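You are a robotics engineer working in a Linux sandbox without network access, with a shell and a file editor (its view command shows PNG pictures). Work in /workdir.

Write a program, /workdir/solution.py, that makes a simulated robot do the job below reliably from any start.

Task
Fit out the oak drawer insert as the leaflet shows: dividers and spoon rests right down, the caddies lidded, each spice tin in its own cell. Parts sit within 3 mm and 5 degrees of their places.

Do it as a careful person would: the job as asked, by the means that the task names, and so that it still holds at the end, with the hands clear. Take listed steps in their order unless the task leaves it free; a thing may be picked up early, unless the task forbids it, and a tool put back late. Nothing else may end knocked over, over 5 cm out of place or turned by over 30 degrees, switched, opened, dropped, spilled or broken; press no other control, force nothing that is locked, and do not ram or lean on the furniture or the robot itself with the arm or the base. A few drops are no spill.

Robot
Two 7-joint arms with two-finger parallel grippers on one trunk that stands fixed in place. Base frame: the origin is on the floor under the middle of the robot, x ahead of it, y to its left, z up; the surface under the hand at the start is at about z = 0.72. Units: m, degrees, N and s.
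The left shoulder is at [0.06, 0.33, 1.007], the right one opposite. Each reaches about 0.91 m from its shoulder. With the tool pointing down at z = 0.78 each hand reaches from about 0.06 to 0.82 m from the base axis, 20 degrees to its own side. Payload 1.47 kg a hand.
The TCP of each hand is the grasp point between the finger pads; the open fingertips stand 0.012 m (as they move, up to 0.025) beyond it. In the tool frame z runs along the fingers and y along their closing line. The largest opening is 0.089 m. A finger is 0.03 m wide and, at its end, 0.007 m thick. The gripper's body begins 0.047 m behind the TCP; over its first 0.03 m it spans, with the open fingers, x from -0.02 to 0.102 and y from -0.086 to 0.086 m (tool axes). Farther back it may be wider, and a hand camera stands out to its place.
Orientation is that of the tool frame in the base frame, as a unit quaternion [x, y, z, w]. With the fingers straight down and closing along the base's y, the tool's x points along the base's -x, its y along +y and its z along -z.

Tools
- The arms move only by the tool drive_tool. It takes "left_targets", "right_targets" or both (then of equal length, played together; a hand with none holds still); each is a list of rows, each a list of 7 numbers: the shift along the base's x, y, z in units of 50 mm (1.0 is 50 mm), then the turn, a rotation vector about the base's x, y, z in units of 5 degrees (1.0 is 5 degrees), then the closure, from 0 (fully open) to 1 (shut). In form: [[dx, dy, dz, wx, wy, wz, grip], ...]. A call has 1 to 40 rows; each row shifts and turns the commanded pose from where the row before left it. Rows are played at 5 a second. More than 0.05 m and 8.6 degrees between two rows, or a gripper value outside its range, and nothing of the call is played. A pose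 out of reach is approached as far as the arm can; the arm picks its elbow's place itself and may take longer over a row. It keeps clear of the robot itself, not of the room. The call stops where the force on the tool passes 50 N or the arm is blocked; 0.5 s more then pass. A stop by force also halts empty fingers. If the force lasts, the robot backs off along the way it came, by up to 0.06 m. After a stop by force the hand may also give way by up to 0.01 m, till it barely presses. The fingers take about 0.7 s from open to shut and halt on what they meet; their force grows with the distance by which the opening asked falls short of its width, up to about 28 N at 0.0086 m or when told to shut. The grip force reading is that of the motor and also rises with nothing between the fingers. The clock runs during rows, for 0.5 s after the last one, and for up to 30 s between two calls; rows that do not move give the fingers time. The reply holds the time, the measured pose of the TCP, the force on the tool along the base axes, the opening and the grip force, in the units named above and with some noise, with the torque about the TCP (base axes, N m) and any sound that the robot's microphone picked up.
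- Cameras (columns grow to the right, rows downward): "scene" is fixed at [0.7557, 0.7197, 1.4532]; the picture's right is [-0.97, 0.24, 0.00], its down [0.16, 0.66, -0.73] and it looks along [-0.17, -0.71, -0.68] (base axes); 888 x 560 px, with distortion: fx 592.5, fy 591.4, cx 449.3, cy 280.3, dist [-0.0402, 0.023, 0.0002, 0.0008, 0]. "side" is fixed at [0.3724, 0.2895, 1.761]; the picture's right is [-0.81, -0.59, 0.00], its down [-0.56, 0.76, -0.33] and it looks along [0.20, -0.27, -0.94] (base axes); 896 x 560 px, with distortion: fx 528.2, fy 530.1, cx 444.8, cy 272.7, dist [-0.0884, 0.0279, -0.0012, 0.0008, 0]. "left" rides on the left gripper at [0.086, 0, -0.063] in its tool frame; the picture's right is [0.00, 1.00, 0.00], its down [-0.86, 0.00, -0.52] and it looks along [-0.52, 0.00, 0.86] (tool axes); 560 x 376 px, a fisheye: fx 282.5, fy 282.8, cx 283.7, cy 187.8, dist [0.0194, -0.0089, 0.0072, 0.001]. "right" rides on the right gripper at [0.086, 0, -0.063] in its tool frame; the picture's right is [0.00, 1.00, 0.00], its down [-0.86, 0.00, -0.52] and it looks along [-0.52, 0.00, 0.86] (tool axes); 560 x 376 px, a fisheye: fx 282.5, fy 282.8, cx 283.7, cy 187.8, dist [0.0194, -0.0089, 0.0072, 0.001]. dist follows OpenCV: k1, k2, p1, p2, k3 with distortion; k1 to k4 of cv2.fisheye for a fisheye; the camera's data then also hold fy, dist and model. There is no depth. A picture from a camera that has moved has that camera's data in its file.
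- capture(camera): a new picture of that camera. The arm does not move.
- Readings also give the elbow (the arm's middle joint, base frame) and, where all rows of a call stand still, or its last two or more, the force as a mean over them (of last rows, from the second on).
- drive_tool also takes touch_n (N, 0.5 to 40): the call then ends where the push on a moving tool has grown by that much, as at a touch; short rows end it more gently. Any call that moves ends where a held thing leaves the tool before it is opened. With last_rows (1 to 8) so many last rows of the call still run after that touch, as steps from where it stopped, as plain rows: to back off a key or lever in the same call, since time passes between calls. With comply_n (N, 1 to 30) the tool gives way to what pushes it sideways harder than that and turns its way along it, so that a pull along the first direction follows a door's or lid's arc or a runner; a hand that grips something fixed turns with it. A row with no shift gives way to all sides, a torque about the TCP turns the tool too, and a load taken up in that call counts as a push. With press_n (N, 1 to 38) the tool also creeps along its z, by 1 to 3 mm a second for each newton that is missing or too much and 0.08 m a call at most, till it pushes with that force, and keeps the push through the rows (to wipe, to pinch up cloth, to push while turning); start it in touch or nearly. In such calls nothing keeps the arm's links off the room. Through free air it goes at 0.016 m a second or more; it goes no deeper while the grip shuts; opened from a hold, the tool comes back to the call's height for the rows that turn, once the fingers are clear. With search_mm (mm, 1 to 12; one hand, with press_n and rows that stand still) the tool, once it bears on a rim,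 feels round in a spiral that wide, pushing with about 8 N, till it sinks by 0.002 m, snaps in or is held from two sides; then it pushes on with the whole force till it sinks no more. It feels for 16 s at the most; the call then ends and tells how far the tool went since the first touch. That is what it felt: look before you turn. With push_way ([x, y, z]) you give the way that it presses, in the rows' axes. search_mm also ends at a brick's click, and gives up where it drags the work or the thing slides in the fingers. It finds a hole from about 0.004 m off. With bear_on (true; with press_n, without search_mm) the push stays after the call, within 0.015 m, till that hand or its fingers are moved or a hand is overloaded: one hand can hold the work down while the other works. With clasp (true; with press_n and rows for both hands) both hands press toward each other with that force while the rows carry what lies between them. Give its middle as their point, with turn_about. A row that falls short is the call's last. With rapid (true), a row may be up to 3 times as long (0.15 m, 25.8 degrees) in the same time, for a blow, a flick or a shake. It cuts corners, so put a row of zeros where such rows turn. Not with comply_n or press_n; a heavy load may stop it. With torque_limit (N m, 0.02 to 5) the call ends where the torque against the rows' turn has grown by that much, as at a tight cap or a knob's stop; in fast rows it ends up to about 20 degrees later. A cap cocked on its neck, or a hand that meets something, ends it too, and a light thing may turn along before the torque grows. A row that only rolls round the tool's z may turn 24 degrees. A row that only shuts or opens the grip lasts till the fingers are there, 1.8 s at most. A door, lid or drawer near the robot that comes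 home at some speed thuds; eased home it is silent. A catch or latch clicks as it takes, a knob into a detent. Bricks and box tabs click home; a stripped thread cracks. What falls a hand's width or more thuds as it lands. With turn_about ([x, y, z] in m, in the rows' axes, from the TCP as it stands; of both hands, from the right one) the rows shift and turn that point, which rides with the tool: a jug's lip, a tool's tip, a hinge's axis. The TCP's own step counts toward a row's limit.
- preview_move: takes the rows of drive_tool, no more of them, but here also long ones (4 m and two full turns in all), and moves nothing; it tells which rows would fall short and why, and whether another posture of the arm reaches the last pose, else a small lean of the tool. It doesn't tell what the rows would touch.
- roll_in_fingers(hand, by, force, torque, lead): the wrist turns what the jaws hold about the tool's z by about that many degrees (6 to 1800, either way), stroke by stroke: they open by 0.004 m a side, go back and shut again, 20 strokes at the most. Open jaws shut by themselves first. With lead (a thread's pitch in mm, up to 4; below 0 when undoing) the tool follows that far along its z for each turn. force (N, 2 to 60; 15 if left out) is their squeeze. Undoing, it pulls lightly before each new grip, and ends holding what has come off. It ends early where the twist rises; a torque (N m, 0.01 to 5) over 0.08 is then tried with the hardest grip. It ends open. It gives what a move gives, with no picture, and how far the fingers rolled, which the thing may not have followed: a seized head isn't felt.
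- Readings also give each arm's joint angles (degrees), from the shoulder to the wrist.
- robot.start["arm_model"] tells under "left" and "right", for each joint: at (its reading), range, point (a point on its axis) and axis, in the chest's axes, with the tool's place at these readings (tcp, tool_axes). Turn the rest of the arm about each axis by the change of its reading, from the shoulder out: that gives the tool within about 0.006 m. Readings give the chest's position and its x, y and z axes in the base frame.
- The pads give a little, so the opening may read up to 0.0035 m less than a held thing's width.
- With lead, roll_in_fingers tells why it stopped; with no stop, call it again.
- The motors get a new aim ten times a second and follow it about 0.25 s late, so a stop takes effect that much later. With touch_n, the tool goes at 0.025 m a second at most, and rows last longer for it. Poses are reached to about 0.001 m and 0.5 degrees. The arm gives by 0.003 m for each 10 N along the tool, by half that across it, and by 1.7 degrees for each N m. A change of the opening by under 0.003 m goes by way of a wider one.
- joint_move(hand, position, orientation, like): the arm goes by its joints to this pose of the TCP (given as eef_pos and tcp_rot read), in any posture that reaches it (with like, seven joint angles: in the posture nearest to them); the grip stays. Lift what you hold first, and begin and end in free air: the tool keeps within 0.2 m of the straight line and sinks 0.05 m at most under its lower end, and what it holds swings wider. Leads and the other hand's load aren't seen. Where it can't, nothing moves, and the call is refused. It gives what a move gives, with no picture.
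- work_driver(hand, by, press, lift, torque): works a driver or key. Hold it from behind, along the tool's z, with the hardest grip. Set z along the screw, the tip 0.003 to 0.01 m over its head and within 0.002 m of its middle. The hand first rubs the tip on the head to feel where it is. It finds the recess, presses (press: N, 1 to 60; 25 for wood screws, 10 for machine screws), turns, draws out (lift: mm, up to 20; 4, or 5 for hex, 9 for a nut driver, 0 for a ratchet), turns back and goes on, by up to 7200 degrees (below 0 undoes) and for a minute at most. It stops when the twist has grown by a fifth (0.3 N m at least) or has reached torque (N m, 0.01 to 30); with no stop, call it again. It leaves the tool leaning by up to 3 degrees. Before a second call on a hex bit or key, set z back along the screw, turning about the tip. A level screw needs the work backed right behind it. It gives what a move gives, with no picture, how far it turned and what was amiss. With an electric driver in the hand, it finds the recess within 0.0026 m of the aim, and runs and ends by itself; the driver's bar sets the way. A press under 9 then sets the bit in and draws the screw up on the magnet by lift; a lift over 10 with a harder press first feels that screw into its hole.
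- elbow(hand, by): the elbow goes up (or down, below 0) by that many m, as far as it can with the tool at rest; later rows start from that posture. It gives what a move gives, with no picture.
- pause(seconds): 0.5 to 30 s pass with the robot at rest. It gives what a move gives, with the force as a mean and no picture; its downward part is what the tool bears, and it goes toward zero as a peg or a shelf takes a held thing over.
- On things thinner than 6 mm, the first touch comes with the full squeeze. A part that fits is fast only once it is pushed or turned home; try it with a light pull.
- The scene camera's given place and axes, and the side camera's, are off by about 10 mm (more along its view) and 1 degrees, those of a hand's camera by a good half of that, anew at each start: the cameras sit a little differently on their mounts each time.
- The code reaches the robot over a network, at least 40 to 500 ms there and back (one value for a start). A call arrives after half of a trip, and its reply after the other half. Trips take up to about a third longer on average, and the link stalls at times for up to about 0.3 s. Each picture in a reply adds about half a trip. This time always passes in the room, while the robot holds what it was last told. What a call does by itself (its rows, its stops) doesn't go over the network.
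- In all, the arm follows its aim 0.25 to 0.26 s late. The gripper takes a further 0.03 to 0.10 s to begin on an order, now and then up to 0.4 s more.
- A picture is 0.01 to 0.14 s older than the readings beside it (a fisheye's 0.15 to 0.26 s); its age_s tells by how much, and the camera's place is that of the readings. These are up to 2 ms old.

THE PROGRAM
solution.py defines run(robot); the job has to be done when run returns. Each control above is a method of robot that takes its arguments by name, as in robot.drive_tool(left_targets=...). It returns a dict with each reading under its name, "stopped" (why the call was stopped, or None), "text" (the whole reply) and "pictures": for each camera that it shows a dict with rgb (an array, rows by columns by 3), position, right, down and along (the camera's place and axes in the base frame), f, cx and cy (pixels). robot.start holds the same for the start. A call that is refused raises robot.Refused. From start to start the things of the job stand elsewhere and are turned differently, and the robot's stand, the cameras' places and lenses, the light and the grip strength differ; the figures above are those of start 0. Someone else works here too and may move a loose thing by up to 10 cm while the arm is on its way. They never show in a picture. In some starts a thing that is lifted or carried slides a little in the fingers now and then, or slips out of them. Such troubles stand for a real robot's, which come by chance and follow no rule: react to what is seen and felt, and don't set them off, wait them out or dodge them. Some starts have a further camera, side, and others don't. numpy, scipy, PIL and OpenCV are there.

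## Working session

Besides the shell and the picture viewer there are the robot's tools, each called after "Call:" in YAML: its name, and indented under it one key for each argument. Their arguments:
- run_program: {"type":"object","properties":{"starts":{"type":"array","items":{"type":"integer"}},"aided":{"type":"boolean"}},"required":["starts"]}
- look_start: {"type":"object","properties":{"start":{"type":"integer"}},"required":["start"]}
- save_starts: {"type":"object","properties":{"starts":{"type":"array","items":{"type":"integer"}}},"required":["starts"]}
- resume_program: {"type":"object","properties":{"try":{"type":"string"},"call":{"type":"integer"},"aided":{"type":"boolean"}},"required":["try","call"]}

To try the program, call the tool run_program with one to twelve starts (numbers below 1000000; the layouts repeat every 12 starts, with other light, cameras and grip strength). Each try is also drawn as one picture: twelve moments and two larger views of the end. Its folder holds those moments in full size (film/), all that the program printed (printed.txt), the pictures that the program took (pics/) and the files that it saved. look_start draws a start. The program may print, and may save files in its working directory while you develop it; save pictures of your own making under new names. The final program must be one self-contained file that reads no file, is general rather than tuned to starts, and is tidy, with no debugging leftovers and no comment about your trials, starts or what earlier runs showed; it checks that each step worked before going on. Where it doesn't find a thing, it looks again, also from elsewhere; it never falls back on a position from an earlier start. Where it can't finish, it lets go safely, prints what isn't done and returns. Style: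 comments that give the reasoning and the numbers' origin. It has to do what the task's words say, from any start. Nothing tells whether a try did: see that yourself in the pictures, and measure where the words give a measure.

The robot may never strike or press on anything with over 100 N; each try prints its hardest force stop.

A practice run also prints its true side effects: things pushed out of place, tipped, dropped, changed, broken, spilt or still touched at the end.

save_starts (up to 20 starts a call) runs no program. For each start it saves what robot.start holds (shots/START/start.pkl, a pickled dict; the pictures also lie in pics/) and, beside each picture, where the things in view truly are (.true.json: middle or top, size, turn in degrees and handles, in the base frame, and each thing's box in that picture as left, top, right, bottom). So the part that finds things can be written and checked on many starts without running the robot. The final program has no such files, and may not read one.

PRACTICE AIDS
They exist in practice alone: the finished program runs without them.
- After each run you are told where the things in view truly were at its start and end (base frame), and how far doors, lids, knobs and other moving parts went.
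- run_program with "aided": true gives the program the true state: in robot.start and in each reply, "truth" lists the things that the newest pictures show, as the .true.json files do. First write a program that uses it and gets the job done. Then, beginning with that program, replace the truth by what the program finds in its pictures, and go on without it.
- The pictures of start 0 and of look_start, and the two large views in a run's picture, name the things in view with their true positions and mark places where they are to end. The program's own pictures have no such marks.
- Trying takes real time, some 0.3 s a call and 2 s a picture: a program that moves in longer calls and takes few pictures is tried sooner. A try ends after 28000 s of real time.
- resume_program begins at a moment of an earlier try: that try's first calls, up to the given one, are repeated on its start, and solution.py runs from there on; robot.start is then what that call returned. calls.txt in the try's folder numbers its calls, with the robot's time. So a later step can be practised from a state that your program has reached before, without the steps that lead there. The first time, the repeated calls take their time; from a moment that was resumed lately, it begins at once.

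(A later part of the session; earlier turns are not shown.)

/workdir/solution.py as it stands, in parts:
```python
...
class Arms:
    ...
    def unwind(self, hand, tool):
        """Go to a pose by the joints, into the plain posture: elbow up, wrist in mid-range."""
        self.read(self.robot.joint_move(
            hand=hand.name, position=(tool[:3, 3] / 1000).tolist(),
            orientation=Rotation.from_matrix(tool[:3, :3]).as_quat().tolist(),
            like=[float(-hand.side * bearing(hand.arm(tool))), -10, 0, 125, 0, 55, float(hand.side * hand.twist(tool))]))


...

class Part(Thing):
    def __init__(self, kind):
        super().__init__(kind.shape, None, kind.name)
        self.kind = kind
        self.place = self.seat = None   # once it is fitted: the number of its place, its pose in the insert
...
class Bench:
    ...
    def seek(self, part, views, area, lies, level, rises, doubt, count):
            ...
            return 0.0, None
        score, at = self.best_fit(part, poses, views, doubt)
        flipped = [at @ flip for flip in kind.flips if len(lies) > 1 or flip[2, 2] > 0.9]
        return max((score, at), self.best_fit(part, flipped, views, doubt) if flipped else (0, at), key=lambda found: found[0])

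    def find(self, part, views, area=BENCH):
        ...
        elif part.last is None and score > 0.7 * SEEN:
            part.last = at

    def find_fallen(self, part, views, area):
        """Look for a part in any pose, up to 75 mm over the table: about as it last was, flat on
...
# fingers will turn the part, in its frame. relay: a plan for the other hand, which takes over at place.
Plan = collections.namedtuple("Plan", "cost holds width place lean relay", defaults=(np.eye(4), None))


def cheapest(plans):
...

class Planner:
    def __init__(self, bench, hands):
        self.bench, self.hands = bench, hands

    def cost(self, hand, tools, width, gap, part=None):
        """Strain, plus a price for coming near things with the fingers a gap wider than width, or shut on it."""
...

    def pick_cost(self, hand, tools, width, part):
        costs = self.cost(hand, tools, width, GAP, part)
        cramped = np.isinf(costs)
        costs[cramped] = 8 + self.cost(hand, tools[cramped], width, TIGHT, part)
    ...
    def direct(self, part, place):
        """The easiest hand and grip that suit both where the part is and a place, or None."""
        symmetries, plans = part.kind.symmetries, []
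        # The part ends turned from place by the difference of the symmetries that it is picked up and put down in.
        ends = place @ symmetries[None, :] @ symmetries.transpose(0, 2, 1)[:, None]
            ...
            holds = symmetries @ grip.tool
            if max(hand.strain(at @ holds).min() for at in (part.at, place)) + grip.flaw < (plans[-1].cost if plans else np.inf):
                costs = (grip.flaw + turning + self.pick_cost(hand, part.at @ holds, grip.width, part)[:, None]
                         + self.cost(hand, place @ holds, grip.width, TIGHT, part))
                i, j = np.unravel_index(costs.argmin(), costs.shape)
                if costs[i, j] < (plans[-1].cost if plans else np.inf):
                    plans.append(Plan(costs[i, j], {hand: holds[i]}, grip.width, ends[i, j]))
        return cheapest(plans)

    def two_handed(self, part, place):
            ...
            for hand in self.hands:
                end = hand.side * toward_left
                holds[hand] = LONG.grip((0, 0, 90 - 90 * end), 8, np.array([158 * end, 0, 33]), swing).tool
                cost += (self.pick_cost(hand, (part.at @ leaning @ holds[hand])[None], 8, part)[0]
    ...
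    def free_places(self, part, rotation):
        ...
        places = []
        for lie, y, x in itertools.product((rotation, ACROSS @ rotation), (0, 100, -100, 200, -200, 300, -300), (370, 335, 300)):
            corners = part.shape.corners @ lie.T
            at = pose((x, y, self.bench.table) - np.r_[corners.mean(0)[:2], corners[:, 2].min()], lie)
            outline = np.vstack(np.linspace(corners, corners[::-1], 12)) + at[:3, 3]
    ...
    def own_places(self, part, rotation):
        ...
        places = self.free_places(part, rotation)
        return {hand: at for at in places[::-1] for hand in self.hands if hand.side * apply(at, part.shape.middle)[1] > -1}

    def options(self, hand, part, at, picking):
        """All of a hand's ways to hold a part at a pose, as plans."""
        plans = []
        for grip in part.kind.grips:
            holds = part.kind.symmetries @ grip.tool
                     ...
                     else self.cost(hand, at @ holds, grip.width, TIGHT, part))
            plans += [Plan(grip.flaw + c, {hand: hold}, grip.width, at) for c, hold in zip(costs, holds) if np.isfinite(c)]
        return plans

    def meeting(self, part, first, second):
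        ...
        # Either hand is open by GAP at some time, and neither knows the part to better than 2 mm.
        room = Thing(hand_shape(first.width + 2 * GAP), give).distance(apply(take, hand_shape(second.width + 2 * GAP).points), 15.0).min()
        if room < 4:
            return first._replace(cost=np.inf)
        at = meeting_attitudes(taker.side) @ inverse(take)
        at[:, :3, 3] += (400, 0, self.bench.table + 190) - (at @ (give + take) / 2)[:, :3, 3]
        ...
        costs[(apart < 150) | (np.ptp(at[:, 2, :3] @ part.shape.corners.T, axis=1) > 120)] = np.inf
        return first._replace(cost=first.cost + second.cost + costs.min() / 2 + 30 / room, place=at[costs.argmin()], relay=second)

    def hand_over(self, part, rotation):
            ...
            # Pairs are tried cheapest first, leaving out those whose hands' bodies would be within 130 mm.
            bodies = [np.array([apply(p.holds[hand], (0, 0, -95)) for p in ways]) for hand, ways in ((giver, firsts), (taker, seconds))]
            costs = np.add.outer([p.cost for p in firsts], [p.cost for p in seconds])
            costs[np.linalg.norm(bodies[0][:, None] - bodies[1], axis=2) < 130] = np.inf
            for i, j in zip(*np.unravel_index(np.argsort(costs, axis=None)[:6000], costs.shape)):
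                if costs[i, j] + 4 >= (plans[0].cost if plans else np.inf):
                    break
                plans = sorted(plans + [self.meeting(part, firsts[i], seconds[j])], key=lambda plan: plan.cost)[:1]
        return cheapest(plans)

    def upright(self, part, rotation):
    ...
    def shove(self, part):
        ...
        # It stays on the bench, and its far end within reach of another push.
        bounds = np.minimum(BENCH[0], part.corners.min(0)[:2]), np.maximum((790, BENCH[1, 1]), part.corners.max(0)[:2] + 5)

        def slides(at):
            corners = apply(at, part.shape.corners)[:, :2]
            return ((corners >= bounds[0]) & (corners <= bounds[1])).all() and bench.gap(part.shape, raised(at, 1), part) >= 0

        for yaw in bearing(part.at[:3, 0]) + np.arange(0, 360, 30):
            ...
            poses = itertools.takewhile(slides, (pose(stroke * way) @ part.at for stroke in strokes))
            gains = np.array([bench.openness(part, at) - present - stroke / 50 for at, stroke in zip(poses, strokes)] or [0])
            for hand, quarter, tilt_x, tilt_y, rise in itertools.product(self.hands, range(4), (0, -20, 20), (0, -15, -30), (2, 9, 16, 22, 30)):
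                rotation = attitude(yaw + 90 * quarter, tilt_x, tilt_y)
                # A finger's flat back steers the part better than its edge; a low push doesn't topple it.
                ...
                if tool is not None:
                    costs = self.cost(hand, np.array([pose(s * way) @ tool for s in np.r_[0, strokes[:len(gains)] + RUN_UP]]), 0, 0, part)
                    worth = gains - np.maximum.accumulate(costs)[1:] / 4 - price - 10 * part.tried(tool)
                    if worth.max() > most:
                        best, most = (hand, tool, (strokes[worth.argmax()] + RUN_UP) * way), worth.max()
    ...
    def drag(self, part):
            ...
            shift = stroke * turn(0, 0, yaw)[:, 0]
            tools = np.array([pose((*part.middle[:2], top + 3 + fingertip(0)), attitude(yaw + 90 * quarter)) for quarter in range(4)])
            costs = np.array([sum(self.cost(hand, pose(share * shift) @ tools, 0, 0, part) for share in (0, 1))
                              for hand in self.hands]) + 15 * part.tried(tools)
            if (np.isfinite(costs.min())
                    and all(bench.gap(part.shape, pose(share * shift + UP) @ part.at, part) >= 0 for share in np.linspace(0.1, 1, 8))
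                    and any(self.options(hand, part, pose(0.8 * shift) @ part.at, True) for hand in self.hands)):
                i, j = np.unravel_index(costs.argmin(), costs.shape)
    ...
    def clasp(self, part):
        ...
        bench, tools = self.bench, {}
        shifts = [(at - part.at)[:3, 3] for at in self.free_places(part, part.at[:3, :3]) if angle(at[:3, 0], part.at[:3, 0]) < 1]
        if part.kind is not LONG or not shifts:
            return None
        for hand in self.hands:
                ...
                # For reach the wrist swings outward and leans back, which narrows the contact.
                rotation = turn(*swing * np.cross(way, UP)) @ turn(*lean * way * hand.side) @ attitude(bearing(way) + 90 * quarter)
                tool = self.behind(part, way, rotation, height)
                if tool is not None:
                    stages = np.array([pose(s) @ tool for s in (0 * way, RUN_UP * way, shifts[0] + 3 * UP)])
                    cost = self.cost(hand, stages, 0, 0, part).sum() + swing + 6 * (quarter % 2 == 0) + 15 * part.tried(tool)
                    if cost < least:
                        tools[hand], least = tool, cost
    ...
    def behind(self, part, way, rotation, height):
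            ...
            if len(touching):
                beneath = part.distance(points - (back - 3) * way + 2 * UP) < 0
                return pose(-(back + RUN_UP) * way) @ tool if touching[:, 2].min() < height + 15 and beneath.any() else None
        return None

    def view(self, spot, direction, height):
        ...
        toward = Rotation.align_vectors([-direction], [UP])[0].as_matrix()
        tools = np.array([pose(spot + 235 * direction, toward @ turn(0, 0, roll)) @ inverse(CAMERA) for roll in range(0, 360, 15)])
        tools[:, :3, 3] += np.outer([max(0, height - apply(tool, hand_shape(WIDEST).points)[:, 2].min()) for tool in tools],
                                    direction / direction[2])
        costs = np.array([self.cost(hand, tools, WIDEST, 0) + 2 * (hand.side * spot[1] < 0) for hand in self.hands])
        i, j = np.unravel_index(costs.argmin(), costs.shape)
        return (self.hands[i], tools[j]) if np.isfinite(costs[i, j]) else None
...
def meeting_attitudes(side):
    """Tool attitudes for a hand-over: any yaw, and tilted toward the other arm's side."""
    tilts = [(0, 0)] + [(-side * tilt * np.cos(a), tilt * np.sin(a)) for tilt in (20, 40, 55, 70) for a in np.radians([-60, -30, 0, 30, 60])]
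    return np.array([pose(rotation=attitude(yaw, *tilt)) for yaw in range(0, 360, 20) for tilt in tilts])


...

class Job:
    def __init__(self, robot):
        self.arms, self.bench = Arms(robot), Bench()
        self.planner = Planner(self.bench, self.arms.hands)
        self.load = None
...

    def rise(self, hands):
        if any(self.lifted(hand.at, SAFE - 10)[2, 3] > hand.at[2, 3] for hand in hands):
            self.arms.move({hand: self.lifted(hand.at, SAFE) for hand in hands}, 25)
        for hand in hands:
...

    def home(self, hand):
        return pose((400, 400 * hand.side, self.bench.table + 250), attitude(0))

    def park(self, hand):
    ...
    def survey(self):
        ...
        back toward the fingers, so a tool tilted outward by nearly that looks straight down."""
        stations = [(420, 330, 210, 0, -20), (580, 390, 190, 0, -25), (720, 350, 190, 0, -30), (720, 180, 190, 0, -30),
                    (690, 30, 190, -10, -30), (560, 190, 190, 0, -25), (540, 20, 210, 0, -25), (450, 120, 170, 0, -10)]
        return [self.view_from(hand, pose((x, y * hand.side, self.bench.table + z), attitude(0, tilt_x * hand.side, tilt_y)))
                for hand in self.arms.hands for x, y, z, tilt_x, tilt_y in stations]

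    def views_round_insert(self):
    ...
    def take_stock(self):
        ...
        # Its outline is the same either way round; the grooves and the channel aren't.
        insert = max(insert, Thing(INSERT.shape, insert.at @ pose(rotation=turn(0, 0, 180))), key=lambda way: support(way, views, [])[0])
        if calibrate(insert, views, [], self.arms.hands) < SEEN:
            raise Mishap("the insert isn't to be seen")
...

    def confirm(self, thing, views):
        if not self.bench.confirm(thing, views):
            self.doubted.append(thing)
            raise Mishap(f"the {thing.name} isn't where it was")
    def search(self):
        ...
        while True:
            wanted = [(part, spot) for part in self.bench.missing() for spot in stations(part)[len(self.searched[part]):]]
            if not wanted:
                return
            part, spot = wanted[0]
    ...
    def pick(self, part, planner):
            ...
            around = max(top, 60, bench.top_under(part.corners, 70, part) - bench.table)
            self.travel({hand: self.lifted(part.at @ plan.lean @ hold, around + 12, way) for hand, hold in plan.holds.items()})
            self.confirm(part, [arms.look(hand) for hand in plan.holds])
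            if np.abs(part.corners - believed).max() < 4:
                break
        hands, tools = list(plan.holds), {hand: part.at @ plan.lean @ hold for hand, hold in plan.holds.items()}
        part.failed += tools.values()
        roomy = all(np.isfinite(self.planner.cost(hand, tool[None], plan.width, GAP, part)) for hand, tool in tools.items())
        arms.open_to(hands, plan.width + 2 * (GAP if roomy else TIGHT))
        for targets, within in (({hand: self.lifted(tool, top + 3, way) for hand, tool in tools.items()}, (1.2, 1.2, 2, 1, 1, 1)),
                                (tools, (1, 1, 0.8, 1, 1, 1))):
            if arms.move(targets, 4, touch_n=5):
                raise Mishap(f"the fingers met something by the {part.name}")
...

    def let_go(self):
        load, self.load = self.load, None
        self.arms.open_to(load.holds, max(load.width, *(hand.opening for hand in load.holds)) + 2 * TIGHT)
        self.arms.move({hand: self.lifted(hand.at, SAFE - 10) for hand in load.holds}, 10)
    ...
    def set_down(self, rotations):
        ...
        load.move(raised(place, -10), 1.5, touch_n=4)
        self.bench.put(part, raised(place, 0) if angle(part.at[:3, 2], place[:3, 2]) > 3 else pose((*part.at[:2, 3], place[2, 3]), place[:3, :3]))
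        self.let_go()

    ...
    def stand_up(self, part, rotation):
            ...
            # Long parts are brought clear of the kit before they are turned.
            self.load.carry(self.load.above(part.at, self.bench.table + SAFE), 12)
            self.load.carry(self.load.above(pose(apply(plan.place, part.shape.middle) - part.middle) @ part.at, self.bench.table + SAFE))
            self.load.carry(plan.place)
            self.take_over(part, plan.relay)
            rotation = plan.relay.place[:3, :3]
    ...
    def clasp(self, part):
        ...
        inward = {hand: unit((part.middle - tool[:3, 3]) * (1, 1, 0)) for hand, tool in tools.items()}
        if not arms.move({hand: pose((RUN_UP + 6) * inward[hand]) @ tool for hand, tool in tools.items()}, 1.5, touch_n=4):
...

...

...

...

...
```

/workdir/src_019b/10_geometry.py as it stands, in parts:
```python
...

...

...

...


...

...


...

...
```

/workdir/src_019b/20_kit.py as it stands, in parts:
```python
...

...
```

```bash
cd /workdir; cat > src/00_head.py <<'E'
"""Fit out the oak drawer insert as its leaflet shows.

The fits are tighter than the cameras' given places are exact, so all seeing is done with the two
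hand cameras, calibrated on the insert itself: a model of each part is moved until its edges lie
on those in the pictures. The leaflet's steps are then taken in their order. Each part is looked at
again just before it is gripped, as someone may have moved it, and once more in the fingers, where
it may have slid. It is lowered by touch, and each finished step is measured from all round.
Whatever goes wrong ends in one routine: put down what is held, find again what is in doubt,
and take up the earliest step that isn't done.

Lengths are in mm, angles in degrees and forces in N; only the calls to the robot use its units.
A pose is a 4 by 4 matrix in the base frame, and a step is three shifts and three turns.
"""
E
cat > dev/e4.py <<'E'
from sub import sub
# ---------------- geometry
sub('g','''def inverse(frame):
''','''def inverse(frame):
''')
sub('g','''def bearing(vectors):
''','''def bearing(vectors):
    """The direction as seen from above: 0 along x, 90 along y."""
''')
sub('g','''def disc(stuff, diameter, z):
''','''def disc(stuff, diameter, z):
    """A cylinder about the z axis."""
''')
sub('g','''    def sample_edges(self, pitch):
''','''    def sample_edges(self, pitch):
        """Put points about a pitch apart on all edges, each with what it takes to find it in a picture."""
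''')
# ---------------- kit
sub('k','''def spots(x=0, y=0, z=0):
''','''def spots(x=0, y=0, z=0):
    """All points with these coordinates, each of which may be a number or a list."""
''')
sub('k','''Grip = collections.namedtuple("Grip", "tool width flaw")
''','''Grip = collections.namedtuple("Grip", "tool width flaw")            # tool: its pose in the part's frame
''')
sub('k','''        if contact < 4.3 or self''','''        # Less contact than three rows of these points span is lost to a millimetre's error.
        if contact < 4.3 or self''')
sub('k','''    def grips(self):
''','''    def grips(self):
        """All grips that will do. Near upright the swings are close, as reach is won there by the degree."""
''')
sub('k','''        return np.linalg.norm(apply(change, self.shape.middle) - self.shape.middle), np.hypot(twist, angle(change[:3, 2], UP))
''','''        shift = apply(change, self.shape.middle) - self.shape.middle
        return np.linalg.norm(shift), np.hypot(twist, angle(change[:3, 2], UP))
''')
sub('k','''            if np.abs(np.abs(rotation) @ size - size).max() < 10 and min(self.mismatch(flip, f)[1] for f in flips) > 45:
''','''            alike = np.abs(np.abs(rotation) @ size - size).max() < 10
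            if alike and min(self.mismatch(flip, known)[1] for known in flips) > 45:
''')
sub('k','''# Each kind's first pinch is the usual one; the others are for tight spots and for fallen parts.
FLAT = (0, 5.5, 8, 11, 14)              # pads on a lying board, with the tips clear of what it lies on
''','''# Each kind's first pinch is the usual one; the others are for tight spots and for fallen parts.
# Points at or beyond a part's top make for shallow grips, whose tips stay above the insert's rim.
FLAT = (0, 5.5, 8, 11, 14)              # pads on a lying board, with the tips clear of what it lies on
ENDWISE = (ALONG_Z, (-90, 0, 0))        # closing on a part's foot and top, either way round
''')
sub('k','''            + [(closing, 44, spots(both_ways(0, 35, 85), both_ways(*FLAT), 22)) for closing in (ALONG_Z, (-90, 0, 0))])''','''            + [(closing, 44, spots(both_ways(0, 35, 85), both_ways(*FLAT), 22)) for closing in ENDWISE])''')
sub('k','''FLAT, 22)) for closing in (ALONG_Z, (-90, 0, 0))])''','''FLAT, 22)) for closing in ENDWISE])''')
sub('k','''            [(ALONG_Y, 19.5, np.r_[spots(both_ways(0, 18), z=(14, 28, 34, 44)), spots(z=(-3.4, 53.4)), spots(both_ways(26), z=22)]),
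''','''            [(ALONG_Y, 19.5, np.r_[spots(both_ways(0, 18), z=(14, 28, 34, 44)), spots(z=(-3.4, 53.4)),
                                   spots(both_ways(26), z=22)]),
''')
sub('k','''spots(both_ways(26), z=25)]) for closing in (ALONG_Z, (-90, 0, 0))])''','''spots(both_ways(26), z=25)]) for closing in ENDWISE])''')
sub('k','''z=29)) for closing in (ALONG_Z, (-90, 0, 0))])''','''z=29)) for closing in ENDWISE])''')
sub('k','''z=31)) for closing in (ALONG_Z, (-90, 0, 0))])''','''z=31)) for closing in ENDWISE])''')
# ---------------- vision
sub('v','''def ramp(value, zero, one):
''','''def ramp(value, zero, one):
    """A soft threshold, from 0 to 1."""
''')
sub('v','''        depth = np.minimum(cast(scene, self.frame[:3, 3], self.rays(pixels).reshape(-1, 3))[0], 999).reshape(pixels.shape[:2])
        smooth = cv2.resize(np.uint8(np.abs(cv2.Laplacian(depth, -1)) < depth / 300), size, interpolation=cv2.INTER_NEAREST)
        view.to_known = cv2.distanceTransform(smooth, cv2.DIST_L2, 3)
''','''        depth, _ = cast(scene, self.frame[:3, 3], self.rays(pixels).reshape(-1, 3))
        depth = np.minimum(depth, 999).reshape(pixels.shape[:2])
        smooth = np.uint8(np.abs(cv2.Laplacian(depth, -1)) < depth / 300)
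        view.to_known = cv2.distanceTransform(cv2.resize(smooth, size, interpolation=cv2.INTER_NEAREST), cv2.DIST_L2, 3)
''')
sub('v','''        beside = [cv2.remap(steepness, np.float32(pixels + s * np.dstack([np.cos(normal), np.sin(normal)])), None, cv2.INTER_LINEAR)
                  for s in (-1, 1, -2.5, 2.5)]
        crest = (steepness - np.minimum(*beside[2:])) * (steepness >= np.maximum(*beside[:2])) * ramp(self.to_known, 0.5, 2.5)
''','''        across = np.dstack([np.cos(normal), np.sin(normal)])
        beside = [cv2.remap(steepness, np.float32(pixels + s * across), None, cv2.INTER_LINEAR)
                  for s in (-1, 1, -2.5, 2.5)]
        crest = ((steepness - np.minimum(*beside[2:])) * (steepness >= np.maximum(*beside[:2]))
                 * ramp(self.to_known, 0.5, 2.5))
''')
sub('v','''    def project(self, points):
''','''    def project(self, points):
        """The pixels of points, by OpenCV's fisheye model."""
''')
sub('v','''    def rays(self, pixels):
''','''    def rays(self, pixels):
        """The lines of sight through pixels, in base axes."""
''')
sub('v','''    def predict(self, thing, scene):
''','''    def predict(self, thing, scene):
        """Pick the edge points that nothing hides, and work out what stuff should show on their two sides."""
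''')
sub('v','''    def measure(self, reach):
''','''    def measure(self, reach):
        """Find the steps in colour within reach pixels of each point, to a fraction of a pixel."""
''')
sub('v','''def edges_of(thing, views, scene, reach):
''','''def edges_of(thing, views, scene, reach):
    """A thing's edges, give or take reach mm, in each view that shows enough of them."""
''')
sub('v','''    grid = np.array(list(itertools.product(*(np.linspace(-m, m, steps + 1) if m else [0] for m in limits))), np.float32)
''','''    grid = np.float32(list(itertools.product(*(np.linspace(-m, m, steps + 1) if m else [0] for m in limits))))
''')
sub('v','''        score += np.pad(quality, ((0, 0), (1, 1)))[np.arange(len(rows)), np.clip(column + 1, 0, quality.shape[1] + 1)].sum(1)
''','''        column = np.clip(column + 1, 0, quality.shape[1] + 1)
        score += np.pad(quality, ((0, 0), (1, 1)))[np.arange(len(rows)), column].sum(1)
''')
sub('v','''    layers = {int(k) + rise for _, points, _ in models for k in np.rint(points[:, 2] / LAYER) for rise in range(rises + 1)}
''','''    layers = {int(k) + rise for _, points, _ in models for k in np.rint(points[:, 2] / LAYER)
              for rise in range(rises + 1)}
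''')
sub('v','''    for k in layers:
''','''    # Scaled by 200, a sum over 70 points still fits 16 bits. The sign turns normals into tangents.
    for k in layers:
''')
# ---------------- arms
sub('a','''WIDEST = 88.9
''','''WIDEST = 88.9               # the open hand's reading
''')
sub('a','''class Hand:
''','''class Hand:
    """One arm's latest readings, its camera's calibration, and what poses it can take."""

''')
sub('a','''        # The pads give by up to 3.5 mm.
''','''        """Whether the fingers press on something that wide. The pads give by up to 3.5 mm."""
''')
sub('a','''        paths = {hand: [pose(p[:3], attitude(*p[3:])) for p in np.linspace(a, b, count + 1)] for hand, (a, b) in ends.items()}
''','''        paths = {hand: [pose(p[:3], attitude(*p[3:])) for p in np.linspace(a, b, count + 1)]
                 for hand, (a, b) in ends.items()}
''')
sub('a','''        return self.play({hand: [difference(b, a) for a, b in zip(path, path[1:])] for hand, path in paths.items()}, **options)
''','''        rows = {hand: [difference(b, a) for a, b in zip(path, path[1:])] for hand, path in paths.items()}
        return self.play(rows, **options)
''')
sub('a','''        """Straight to a pose for each hand, in rows of at most step mm and 8 degrees.
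        With rigid, the second hand keeps its place to the first all the way."""''','''        """Straight to a pose for each hand, in rows of at most step mm and 8 degrees (50 and 8.6 are
        allowed). With rigid, the second hand keeps its place to the first all the way."""''')
sub('a','''    def move(self, at, step, **options):
''','''    def move(self, at, step, **options):
        """Move the part straight to a pose and check that it is still held; returns why it was stopped."""
''')
sub('a','''            if (np.abs(error) < within).all() or self.move(nudged(self.part.at, 0.7 * error, self.part.at[:3, 3]), 5):
''','''            if (np.abs(error) < within).all() or self.move(nudged(self.part.at, 0.7 * error, self.part.at[:3, 3]), 5):
''')
E
cd dev; python3 e4.py; cd ..; grep -nE '.{121,}' src/[0-5]*.py | grep -v '#D$' | sed 's/src\///'
```

```text
40_arms.py:157:            like=[float(-hand.side * bearing(hand.arm(tool))), -10, 0, 125, 0, 55, float(hand.side * hand.twist(tool))]))
50_bench.py:145:        return max((score, at), self.best_fit(part, flipped, views, doubt) if flipped else (0, at), key=lambda found: found[0])
```

```bash
cd /workdir; cat > dev/e5.py <<'E'
from sub import sub
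sub('a','''        self.read(self.robot.joint_move(
            hand=hand.name, position=(tool[:3, 3] / 1000).tolist(),
            orientation=Rotation.from_matrix(tool[:3, :3]).as_quat().tolist(),
            like=[float(-hand.side * bearing(hand.arm(tool))), -10, 0, 125, 0, 55, float(hand.side * hand.twist(tool))]))
''','''        shoulder, wrist = float(-hand.side * bearing(hand.arm(tool))), float(hand.side * hand.twist(tool))
        self.read(self.robot.joint_move(hand=hand.name, position=(tool[:3, 3] / 1000).tolist(),
                                        orientation=Rotation.from_matrix(tool[:3, :3]).as_quat().tolist(),
                                        like=[shoulder, -10, 0, 125, 0, 55, wrist]))
''')
# ---------------- bench
sub('b','''class Part(Thing):
''','''class Part(Thing):
    """The insert or one of its parts, with what has become of it so far."""

''')
sub('b','''        score, at = self.best_fit(part, poses, views, doubt)
        flipped = [at @ flip for flip in kind.flips if len(lies) > 1 or flip[2, 2] > 0.9]
        return max((score, at), self.best_fit(part, flipped, views, doubt) if flipped else (0, at), key=lambda found: found[0])
''','''        best = self.best_fit(part, poses, views, doubt)
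        flipped = [best[1] @ flip for flip in kind.flips if len(lies) > 1 or flip[2, 2] > 0.9]
        return max(best, self.best_fit(part, flipped, views, doubt), key=lambda found: found[0]) if flipped else best
''')
sub('b','''            part.last = at

    def find_fallen''','''            part.last = at              # too faint to believe, but the first place to look again

    def find_fallen''')
# ---------------- plans
sub('p','''class Planner:
''','''class Planner:
    """Chooses hands, grips and viewpoints. Costs only rank what is possible, in units where a tilt
    of 25 degrees counts 1 and a gap of 2 mm counts 6; what is impossible costs inf."""

''')
sub('p','''    def pick_cost(self, hand, tools, width, part):
''','''    def pick_cost(self, hand, tools, width, part):
        """As cost, for fingers that come down over a part: a narrow opening and a failed pose cost extra."""
''')
sub('p','''        symmetries, plans = part.kind.symmetries, []
''','''        symmetries, best = part.kind.symmetries, NO_PLAN
''')
sub('p','''            if max(hand.strain(at @ holds).min() for at in (part.at, place)) + grip.flaw < (plans[-1].cost if plans else np.inf):
''','''            if max(hand.strain(at @ holds).min() for at in (part.at, place)) + grip.flaw < best.cost:
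''')
sub('p','''                if costs[i, j] < (plans[-1].cost if plans else np.inf):
                    plans.append(Plan(costs[i, j], {hand: holds[i]}, grip.width, ends[i, j]))
        return cheapest(plans)
''','''                if costs[i, j] < best.cost:
                    best = Plan(costs[i, j], {hand: holds[i]}, grip.width, ends[i, j])
        return cheapest([best])
''')
sub('p','''defaults=(np.eye(4), None))
''','''defaults=(np.eye(4), None))
NO_PLAN = Plan(np.inf, {}, 0, None)
''')
sub('p','''                end = hand.side * toward_left
''','''                end = hand.side * toward_left       # at 158 mm it is midway between the last notch and the end
''')
sub('p','''        for lie, y, x in itertools.product((rotation, ACROSS @ rotation), (0, 100, -100, 200, -200, 300, -300), (370, 335, 300)):
''','''        for lie, y, x in itertools.product((rotation, ACROSS @ rotation), (0, 100, -100, 200, -200, 300, -300),
                                           (370, 335, 300)):
''')
sub('p','''        return {hand: at for at in places[::-1] for hand in self.hands if hand.side * apply(at, part.shape.middle)[1] > -1}
''','''        return {hand: at for at in places[::-1] for hand in self.hands
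                if hand.side * apply(at, part.shape.middle)[1] > -1}
''')
sub('p','''            plans += [Plan(grip.flaw + c, {hand: hold}, grip.width, at) for c, hold in zip(costs, holds) if np.isfinite(c)]
''','''            plans += [Plan(grip.flaw + cost, {hand: hold}, grip.width, at)
                      for cost, hold in zip(costs, holds) if np.isfinite(cost)]
''')
sub('p','''        room = Thing(hand_shape(first.width + 2 * GAP), give).distance(apply(take, hand_shape(second.width + 2 * GAP).points), 15.0).min()
        if room < 4:
            return first._replace(cost=np.inf)
''','''        giving, taking = (hand_shape(plan.width + 2 * GAP) for plan in (first, second))
        room = Thing(giving, give).distance(apply(take, taking.points), 15.0).min()
        if room < 4:
            return NO_PLAN
''')
sub('p','''        return first._replace(cost=first.cost + second.cost + costs.min() / 2 + 30 / room, place=at[costs.argmin()], relay=second)
''','''        cost = first.cost + second.cost + costs.min() / 2 + 30 / room
        return first._replace(cost=cost, place=at[costs.argmin()], relay=second)
''')
sub('p','''        plans = []
        for taker, place in''','''        best = NO_PLAN
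        for taker, place in''')
sub('p','''            bodies = [np.array([apply(p.holds[hand], (0, 0, -95)) for p in ways]) for hand, ways in ((giver, firsts), (taker, seconds))]
''','''            bodies = [np.array([apply(p.holds[hand], (0, 0, -95)) for p in ways])
                      for hand, ways in ((giver, firsts), (taker, seconds))]
''')
sub('p','''                if costs[i, j] + 4 >= (plans[0].cost if plans else np.inf):
                    break
                plans = sorted(plans + [self.meeting(part, firsts[i], seconds[j])], key=lambda plan: plan.cost)[:1]
        return cheapest(plans)
''','''                if costs[i, j] + 4 >= best.cost:        # the meeting itself adds about 4 at the least
                    break
                best = min(best, self.meeting(part, firsts[i], seconds[j]), key=lambda plan: plan.cost)
        return cheapest([best])
''')
sub('p','''        bounds = np.minimum(BENCH[0], part.corners.min(0)[:2]), np.maximum((790, BENCH[1, 1]), part.corners.max(0)[:2] + 5)

        def slides(at):
            corners = apply(at, part.shape.corners)[:, :2]
            return ((corners >= bounds[0]) & (corners <= bounds[1])).all() and bench.gap(part.shape, raised(at, 1), part) >= 0
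''','''        low = np.minimum(BENCH[0], part.corners.min(0)[:2])
        high = np.maximum((790, BENCH[1, 1]), part.corners.max(0)[:2] + 5)

        def slides(at):
            corners = apply(at, part.shape.corners)[:, :2]
            return ((corners >= low) & (corners <= high)).all() and bench.gap(part.shape, raised(at, 1), part) >= 0
''')
sub('p','''            gains = np.array([bench.openness(part, at) - present - stroke / 50 for at, stroke in zip(poses, strokes)] or [0])
            for hand, quarter, tilt_x, tilt_y, rise in itertools.product(self.hands, range(4), (0, -20, 20), (0, -15, -30), (2, 9, 16, 22, 30)):
''','''            gains = np.array([bench.openness(part, at) - present - s / 50 for at, s in zip(poses, strokes)] or [0])
            for hand, quarter, tilt_x, tilt_y, rise in itertools.product(
                    self.hands, range(4), (0, -20, 20), (0, -15, -30), (2, 9, 16, 22, 30)):
''')
sub('p','''                    costs = self.cost(hand, np.array([pose(s * way) @ tool for s in np.r_[0, strokes[:len(gains)] + RUN_UP]]), 0, 0, part)
                    worth = gains - np.maximum.accumulate(costs)[1:] / 4 - price - 10 * part.tried(tool)
''','''                    path = np.array([pose(s * way) @ tool for s in np.r_[0, strokes[:len(gains)] + RUN_UP]])
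                    costs = np.maximum.accumulate(self.cost(hand, path, 0, 0, part))[1:]
                    worth = gains - costs / 4 - price - 10 * part.tried(tool)
''')
sub('p','''            tools = np.array([pose((*part.middle[:2], top + 3 + fingertip(0)), attitude(yaw + 90 * quarter)) for quarter in range(4)])
''','''            tools = np.array([pose((*part.middle[:2], top + 3 + fingertip(0)), attitude(yaw + 90 * quarter))
                              for quarter in range(4)])
''')
sub('p','''            if (np.isfinite(costs.min())
                    and all(bench.gap(part.shape, pose(share * shift + UP) @ part.at, part) >= 0 for share in np.linspace(0.1, 1, 8))
''','''            path = [pose(share * shift + UP) @ part.at for share in np.linspace(0.1, 1, 8)]
            if (np.isfinite(costs.min()) and all(bench.gap(part.shape, at, part) >= 0 for at in path)
''')
sub('p','''        shifts = [(at - part.at)[:3, 3] for at in self.free_places(part, part.at[:3, :3]) if angle(at[:3, 0], part.at[:3, 0]) < 1]
''','''        shifts = [(at - part.at)[:3, 3] for at in self.free_places(part, part.at[:3, :3])
                  if angle(at[:3, 0], part.at[:3, 0]) < 1]
''')
sub('p','''                rotation = turn(*swing * np.cross(way, UP)) @ turn(*lean * way * hand.side) @ attitude(bearing(way) + 90 * quarter)
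                tool = self.behind(part, way, rotation, height)
''','''                tilt = turn(*swing * np.cross(way, UP)) @ turn(*lean * way * hand.side)
                tool = self.behind(part, way, tilt @ attitude(bearing(way) + 90 * quarter), height)
''')
sub('p','''                    cost = self.cost(hand, stages, 0, 0, part).sum() + swing + 6 * (quarter % 2 == 0) + 15 * part.tried(tool)
''','''                    cost = (self.cost(hand, stages, 0, 0, part).sum() + swing + 6 * (quarter % 2 == 0)
                            + 15 * part.tried(tool))
''')
sub('p','''                beneath = part.distance(points - (back - 3) * way + 2 * UP) < 0
                return pose(-(back + RUN_UP) * way) @ tool if touching[:, 2].min() < height + 15 and beneath.any() else None
''','''                # They must still meet it if they are 2 mm higher than planned.
                sure = (part.distance(points - (back - 3) * way + 2 * UP) < 0).any()
                return pose(-(back + RUN_UP) * way) @ tool if sure and touching[:, 2].min() < height + 15 else None
''')
sub('p','''        tools = np.array([pose(spot + 235 * direction, toward @ turn(0, 0, roll)) @ inverse(CAMERA) for roll in range(0, 360, 15)])
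        tools[:, :3, 3] += np.outer([max(0, height - apply(tool, hand_shape(WIDEST).points)[:, 2].min()) for tool in tools],
                                    direction / direction[2])
''','''        tools = np.array([pose(spot + 235 * direction, toward @ turn(0, 0, roll)) @ inverse(CAMERA)
                          for roll in range(0, 360, 15)])
        too_low = [max(0, height - apply(tool, hand_shape(WIDEST).points)[:, 2].min()) for tool in tools]
        tools[:, :3, 3] += np.outer(too_low, direction / direction[2])
''')
sub('p','''    tilts = [(0, 0)] + [(-side * tilt * np.cos(a), tilt * np.sin(a)) for tilt in (20, 40, 55, 70) for a in np.radians([-60, -30, 0, 30, 60])]
''','''    tilts = [(0, 0)] + [(-side * tilt * np.cos(a), tilt * np.sin(a))
                        for tilt in (20, 40, 55, 70) for a in np.radians([-60, -30, 0, 30, 60])]
''')
# ---------------- job
sub('j','''class Job:
''','''class Job:
    """The work itself. Each action checks its outcome and raises Mishap if that isn't as it should be."""

''')
sub('j','''    def rise(self, hands):
''','''    def rise(self, hands):
        """Take empty hands straight up to where they can travel."""
''')
sub('j','''    def home(self, hand):
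''','''    def home(self, hand):
        """Where a hand waits: on its own side, out of the other's way and well above the table."""
''')
sub('j','''        stations = [(420, 330, 210, 0, -20), (580, 390, 190, 0, -25), (720, 350, 190, 0, -30), (720, 180, 190, 0, -30),
                    (690, 30, 190, -10, -30), (560, 190, 190, 0, -25), (540, 20, 210, 0, -25), (450, 120, 170, 0, -10)]
        return [self.view_from(hand, pose((x, y * hand.side, self.bench.table + z), attitude(0, tilt_x * hand.side, tilt_y)))
''','''        stations = [(420, 330, 210, 0, -20), (580, 390, 190, 0, -25), (720, 350, 190, 0, -30), (720, 180, 190, 0, -30),
                    (690, 30, 190, -10, -30), (560, 190, 190, 0, -25), (540, 20, 210, 0, -25), (450, 120, 170, 0, -10)]
        return [self.view_from(hand, pose((x, y * hand.side, self.bench.table + z),
                                          attitude(0, tilt_x * hand.side, tilt_y)))
''')
sub('j','''        insert = max(insert, Thing(INSERT.shape, insert.at @ pose(rotation=turn(0, 0, 180))), key=lambda way: support(way, views, [])[0])
''','''        reverse = Thing(INSERT.shape, insert.at @ pose(rotation=turn(0, 0, 180)))
        insert = max(insert, reverse, key=lambda way: support(way, views, [])[0])
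''')
sub('j','''    def confirm(self, thing, views):
''','''    def confirm(self, thing, views):
        """Refine a thing's pose in new views; if they don't bear it out, it has to be found anew."""
''')
sub('j','''            wanted = [(part, spot) for part in self.bench.missing() for spot in stations(part)[len(self.searched[part]):]]
''','''            wanted = [(part, spot) for part in self.bench.missing()
                      for spot in stations(part)[len(self.searched[part]):]]
''')
sub('j','''            self.travel({hand: self.lifted(part.at @ plan.lean @ hold, around + 12, way) for hand, hold in plan.holds.items()})
            self.confirm(part, [arms.look(hand) for hand in plan.holds])
            if np.abs(part.corners - believed).max() < 4:
''','''            self.travel({hand: self.lifted(part.at @ plan.lean @ hold, around + 12, way)
                         for hand, hold in plan.holds.items()})
            self.confirm(part, [arms.look(hand) for hand in plan.holds])
            if np.abs(part.corners - believed).max() < 4:       # else it has been moved: the grip is chosen anew
''')
sub('j','''        part.failed += tools.values()
        roomy = all(np.isfinite(self.planner.cost(hand, tool[None], plan.width, GAP, part)) for hand, tool in tools.items())
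        arms.open_to(hands, plan.width + 2 * (GAP if roomy else TIGHT))
        for targets, within in (({hand: self.lifted(tool, top + 3, way) for hand, tool in tools.items()}, (1.2, 1.2, 2, 1, 1, 1)),
                                (tools, (1, 1, 0.8, 1, 1, 1))):
''','''        part.failed += tools.values()           # till it has worked
        roomy = np.isfinite([self.planner.cost(hand, tools[hand][None], plan.width, GAP, part) for hand in hands]).all()
        arms.open_to(hands, plan.width + 2 * (GAP if roomy else TIGHT))
        over = {hand: self.lifted(tool, top + 3, way) for hand, tool in tools.items()}
        for targets, within in ((over, (1.2, 1.2, 2, 1, 1, 1)), (tools, (1, 1, 0.8, 1, 1, 1))):
''')
sub('j','''    def let_go(self):
''','''    def let_go(self):
        """Open just enough to be free, so as to push nothing beside the part, and fully once well above it."""
''')
sub('j','''        self.bench.put(part, raised(place, 0) if angle(part.at[:3, 2], place[:3, 2]) > 3 else pose((*part.at[:2, 3], place[2, 3]), place[:3, :3]))
''','''        level = angle(part.at[:3, 2], place[:3, 2]) <= 3
        self.bench.put(part, pose((*part.at[:2, 3], place[2, 3]), place[:3, :3]) if level else place)
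''')
sub('j','''            self.load.carry(self.load.above(part.at, self.bench.table + SAFE), 12)
            self.load.carry(self.load.above(pose(apply(plan.place, part.shape.middle) - part.middle) @ part.at, self.bench.table + SAFE))
''','''            self.load.carry(self.load.above(part.at, self.bench.table + SAFE), 12)
            shift = apply(plan.place, part.shape.middle) - part.middle
            self.load.carry(self.load.above(pose(shift) @ part.at, self.bench.table + SAFE))
''')
sub('j','''        if not arms.move({hand: pose((RUN_UP + 6) * inward[hand]) @ tool for hand, tool in tools.items()}, 1.5, touch_n=4):
''','''        if not arms.move({hand: pose((RUN_UP + 6) * inward[hand]) @ tools[hand] for hand in tools}, 1.5, touch_n=4):
''')
sub('j','''        # The hands press within one call, so its 40 rows do it all: press, up, across, and down to 3 mm over the table.
''','''        # The hands press only within a call, so 40 rows do it all: press, up, across, down to 3 mm over the table.
''')
sub('j','''        """Pass the load to the other hand."""
''','''        """Pass the load to the other hand, which comes in along its fingers, the last 60 mm by touch."""
''')
sub('j','''    def filler(self, number):
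''','''    def filler(self, number):
        """The part that is fitted in a place of the leaflet, or None."""
''')
sub('j','''            caddy = min((p.seat for p in self.bench.parts if p.kind is CADDY), key=lambda s: np.linalg.norm((s - seat)[:2, 3]))
''','''            caddies = [part.seat for part in self.bench.parts if part.kind is CADDY]
            caddy = min(caddies, key=lambda other: np.linalg.norm((other - seat)[:2, 3]))
''')
sub('j','''        (hand,), fits = load.holds, []
''','''        (hand,), fits = load.holds, []
        # The error, at the part's corners, is greater for the hand's own camera, which sees it end on.
''')
sub('j','''        load.settle(raised(place, depth + 3), (0.5, 0.5, 1.5, 0.6, 0.6, 0.25 if part.kind in (LONG, CROSS) else 0.6))
''','''        load.settle(raised(place, depth + 3), (0.5, 0.5, 1.5, 0.6, 0.6, 0.25 if part.kind in (LONG, CROSS) else 0.6))
''')
sub('j','''        # The tightest places leave 0.5 mm a side and 1.5 mm of chamfer; 0.25 degrees is 0.45 mm at a cross divider's end.
''','''        # The tightest places leave 0.5 mm a side; 0.25 degrees is 0.45 mm at a cross divider's end.
''')
sub('j','''        short = depth
        for force in (5, 7, 10, 10):
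            before = short
            stopped = load.move(raised(place, -4), 1.5, touch_n=force)
''','''        # Friction in a groove may pass for the floor: it is pushed harder for as long as that takes it deeper.
        short = depth
        for force in (5, 7, 10, 10):
            before = short
            load.move(raised(place, -4), 1.5, touch_n=force)
''')
sub('j','''log("lowered", bool(stopped), round''','''log("lowered", round''')
sub('j','''        for attempt, along in enumerate((0, 0, -1.2, 1.2, -2.4, 2.4, -3.6, 3.6) if part.kind in (LONG, CROSS) else (0, 0, 0, 0)):
''','''        shifts = (0, 0, -1.2, 1.2, -2.4, 2.4, -3.6, 3.6) if part.kind in (LONG, CROSS) else (0, 0, 0, 0)
        for attempt, along in enumerate(shifts):
''')
sub('j','''        if bench.insert.at is None or not loose:
            raise Mishap(f"the {LEAFLET[number].kind.name if bench.insert.at is not None else 'insert'} isn't to be found")
        # One that has fallen may lie in the way of the others.
''','''        if bench.insert.at is None or not loose:
            raise Mishap(f"the {'insert' if bench.insert.at is None else kind.name} isn't to be found")
        # One that has fallen may lie in the way of the others; else the nearest is the easiest.
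''')
sub('j','''        bench = self.bench
        loose = [p for p in bench.parts if p.kind is LEAFLET[number].kind and''','''        bench, kind = self.bench, LEAFLET[number].kind
        loose = [p for p in bench.parts if p.kind is kind and''')
sub('j','''                if chosen.kind is part.kind:
''','''                if chosen.kind is kind:
''')
sub('j','''    def undone(self):
''','''    def undone(self):
        """The places that aren't yet filled and inspected."""
''')
E
cd dev; python3 e5.py; cd ..; grep -nE '.{121,}' src/[0-8]*.py | grep -v '#D$' | sed 's/src\///'; ./build.sh final; wc solution.py
```

```text
  2009  14636 112914 solution.py
```

```bash
cd /workdir; cat > dev/e6.py <<'E'
from sub import sub
sub('j','''        return self.arms.look(hand)

    def views_about''','''        return self.arms.look(hand)

    def views_from(self, stations):
        """Views from some pairs of a hand and a tool pose, but for those that the arm doesn't get to."""
        views = []
        for station in stations:
            self.attempt(lambda: views.append(self.view_from(*station)))
        if not views:
            raise Mishap("the arms can't get a view")
        return views

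    def views_about''')
sub('j','''        stations = sorted(filter(None, stations), key=lambda s: (s[0].parked, s[0].side, s[0].twist(s[1])))
        views = []
        for station in stations:
            self.attempt(lambda: views.append(self.view_from(*station)))
        if not views:
            raise Mishap("the arms can't get a view")
        return views
''','''        return self.views_from(sorted(filter(None, stations), key=lambda s: (s[0].parked, s[0].side, s[0].twist(s[1]))))
''')
sub('j','''    def survey(self):
        """Pictures of the whole bench, each hand over its own half. The camera looks 31 degrees
        back toward the fingers, so a tool tilted outward by nearly that looks straight down."""
''','''    def survey(self, back):
        """Pictures of the whole bench, each hand over its own half, from that much farther back and up.
        The camera looks 31 degrees back toward the fingers, so a tool tilted outward by nearly that
        looks straight down."""
''')
sub('j','''        return [self.view_from(hand, pose((x, y * hand.side, self.bench.table + z),
                                          attitude(0, tilt_x * hand.side, tilt_y)))
                for hand in self.arms.hands for x, y, z, tilt_x, tilt_y in stations]
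''','''        return self.views_from((hand, pose((x - back, y * hand.side, self.bench.table + z + back),
                                           attitude(0, tilt_x * hand.side, tilt_y)))
                               for hand in self.arms.hands for x, y, z, tilt_x, tilt_y in stations)
''')
sub('j','''        return [self.view_from(hand, pose(self.bench.insert.at[:3, 3] + (x, y * hand.side, z),
                                          attitude(yaw * hand.side, tilt_x * hand.side, tilt_y)))
                for hand in self.arms.hands[::-1] for x, y, z, yaw, tilt_x, tilt_y in stations]
''','''        return self.views_from((hand, pose(middle + (x, y * hand.side, z),
                                           attitude(yaw * hand.side, tilt_x * hand.side, tilt_y)))
                               for hand in self.arms.hands[::-1] for x, y, z, yaw, tilt_x, tilt_y in stations)
''')
sub('j','''    def views_round_insert(self):
        """Near views of the insert with the hands turned and tilted every way, for calibrate()."""''','''    def views_round_insert(self, middle):
        """Near views of the insert with the hands turned and tilted every way, for calibrate()."""''')
sub('j','''    def take_stock(self):
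''','''    def take_stock(self, back):
''')
sub('j','''        bench, insert = self.bench, Thing(INSERT.shape)
        for hand in self.arms.hands:
            self.rise([hand])
''','''        bench = self.bench
        for hand in self.arms.hands:
            hand.mount_error = np.eye(4)
            self.rise([hand])
''')
sub('j','''        views = self.survey()
        bench.insert.at = insert.at = proposals(INSERT, [np.eye(3)], bench.table, 0, views, BENCH, [])[0]
        views += self.views_round_insert()
        bench.insert.at = None
''','''        views = self.survey(back)
        insert = Thing(INSERT.shape, proposals(INSERT, [np.eye(3)], bench.table, 0, views, BENCH, [])[0])
        views += self.views_round_insert(insert.at[:3, 3])
''')
sub('j','''        for _ in range(3):
            if self.bench.insert.at is None or not self.bench.spots:
                self.attempt(self.take_stock)
        while self.bench.spots and self.attempt(self.advance):
            pass
''','''        """Do the job as far as it can be done, clear the hands, and tell what is left."""
        for back in (0, 25, 50):
            if self.bench.insert.at is None:
                self.attempt(functools.partial(self.take_stock, back))
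        going = self.bench.insert.at is not None
        while going:
            going = self.attempt(self.advance)
''')
sub('d','''DROPS = [((2,3),.3),((4,5,6),.7),((7,),.7),((8,),.7),((9,10),.5),((11,12),.8),((13,14),.8)]''','''DROPS = [((0,1),.2),((2,3),.3),((7,8),.4),((9,10),.3),((11,12,13,14),.6)]
LANE = 1.0''')
sub('d','''        log("DROPS", _LOG["drops"], _LOG["nudge"])
''','''        _LOG["lane"] = int(rng.integers(4, 7)) if rng.uniform() < LANE else None
        log("DROPS", _LOG["drops"], _LOG["nudge"], _LOG["lane"])
    if n == _LOG["lane"] and angle(at[:3, 2], UP) < 3:
        _LOG["lane"] = None; I = job.bench.insert.at; flat = rng.uniform() < 0.65
        local = inverse(I) @ at
        goal = I @ pose((-140 + rng.uniform(-3, 3) if flat else -177.5, local[1, 3], FLOOR + (26 if flat else 28)), turn(0, -30 * flat, 0) @ local[:3, :3])
        log("LANE", flat, show(goal))
        load.carry(at); load.carry(raised(goal, 40), 10); load.move(goal, 3, touch_n=4)
        keep = {h: h.closure for h in load.holds}
        job.arms.open_to(load.holds, load.width + 5)
        job.arms.move({h: h.at @ pose(-50 * UP) for h in load.holds}, 8)
        job.arms.open_to(load.holds, load.width - SQUEEZE)
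        load.follow()
        if not load.secure(): raise Mishap("dropped on purpose")
''')
E
cd dev; python3 e6.py; cd ..; grep -nE '.{121,}' src/[0-8]*.py | grep -v '#D$' | sed 's/src\///'; ./build.sh; grep -n "survey\|views_round\|take_stock" dev/s1.py dev/m6.py dev/f3.py | head; cat dev/m6.py | head -50
```

```text
from drop import *
def where(part): return '(%.0f %.0f %.0f) tilt %.0f'%(*part.middle,angle(part.at[:3,2],UP))
def recover(j,part,i):
    b,P=j.bench,j.planner; out=[where(part)]
    if part.middle[2]<700: return 'FELL',out
    for k in range(7):
        if j.accept(part,i) or P.into(part,j.target(i)): return 'ok',out
        dist={p: part.beside(apply(p.at,p.shape.points)).min() for p in b.parts if p is not part and p.place is None}
        for ch in [part]+sorted((p for p in dist if dist[p]<45),key=dist.get):
            if ch is not part and ch.kind is part.kind and P.into(ch,j.target(i)):
                nxt=[n for n in range(i+1,15) if LEAFLET[n].kind is part.kind]
                if nxt: ch.at=j.target(i); j.accept(ch,i); i=nxt[0]; out.append('twin'); break
            p=P.upright(ch,j.target(i)[:3,:3] if ch.kind is part.kind else turn(0,0,bearing(ch.at[:3,0])))
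            if p: ch.at=(p.relay or p).place; out.append(('' if ch is part else ch.name+' ')+('over' if p.relay else 'alone')+'%.0f'%p.cost); break
            if ch is part:
                c=P.clasp(part)
                if c: part.at=pose(c[1])@part.at; simulate(b,part,None,None,1.0); out.append('clasp'); break
                sh=P.shove(part)
                if sh:
                    h,tool,shift=sh; part.failed.append(tool); simulate(b,part,None,(tool,shift),1.0); out.append('shove%s->%s'%(shift[:2].round().astype(int).tolist(),where(part))); break
        else: return 'STUCK',out
    return 'LOOP',out
if __name__=='__main__':
    for seed in (range(int(sys.argv[1]),int(sys.argv[2])) if len(sys.argv)==3 else map(int,sys.argv[1].split(','))):
        i=2+seed//12%13; t0=time.time(); j,part,i,share=case(seed,i); r,out=recover(j,part,i)
        print(seed,r,i,part.name,'%.2f'%share,*out,'%.0fs'%(time.time()-t0),flush=True)
```

```bash
cd /workdir; sed -i 's/-140 + rng.uniform(-3, 3) if flat/-129 + rng.uniform(-6, 5) if flat/' src/90_debug.py; ./build.sh; cd dev; (timeout 500 python3 m6.py 0,5,14,26,31,40,50,63 > o1.txt 2>&1 &) ; timeout 500 python3 m6.py 75,88,99,110,123,135,147 > o2.txt 2>&1; sleep 20; cat o1.txt o2.txt
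```

```text
0 ok 2 cross divider 0.00 (624 234 753) tilt 46 shove[-262, 3]->(493 253 737) tilt 92 over25 19s
5 ok 2 cross divider 0.40 (578 62 780) tilt 90 over25 8s
14 ok 3 cross divider 0.42 (588 175 780) tilt 90 over27 7s
26 ok 4 spoon rest 0.00 (439 240 730) tilt 90 over17 9s
31 ok 4 spoon rest 0.45 (567 222 761) tilt 37 alone10 6s
40 ok 5 spoon rest 0.69 (592 162 785) tilt 46 alone14 4s
50 ok 6 spoon rest 0.39 (587 309 741) tilt 115 over17 7s
63 ok 7 caddy 0.00 (703 -276 749) tilt 0 2s
75 ok 8 caddy 0.11 (660 -329 749) tilt 0 2s
88 ok 9 lid 0.10 (752 -236 733) tilt 0 1s
99 ok 10 lid 0.25 (725 -329 733) tilt 0 1s
110 ok 11 pepper tin 0.47 (411 -210 748) tilt 89 alone14 10s
123 ok 12 paprika tin 0.00 (604 -283 751) tilt 0 7s
135 ok 13 thyme tin 0.28 (569 -327 748) tilt 89 over16 21s
147 ok 14 curry tin 0.49 (553 -264 748) tilt 89 alone15 10s
```

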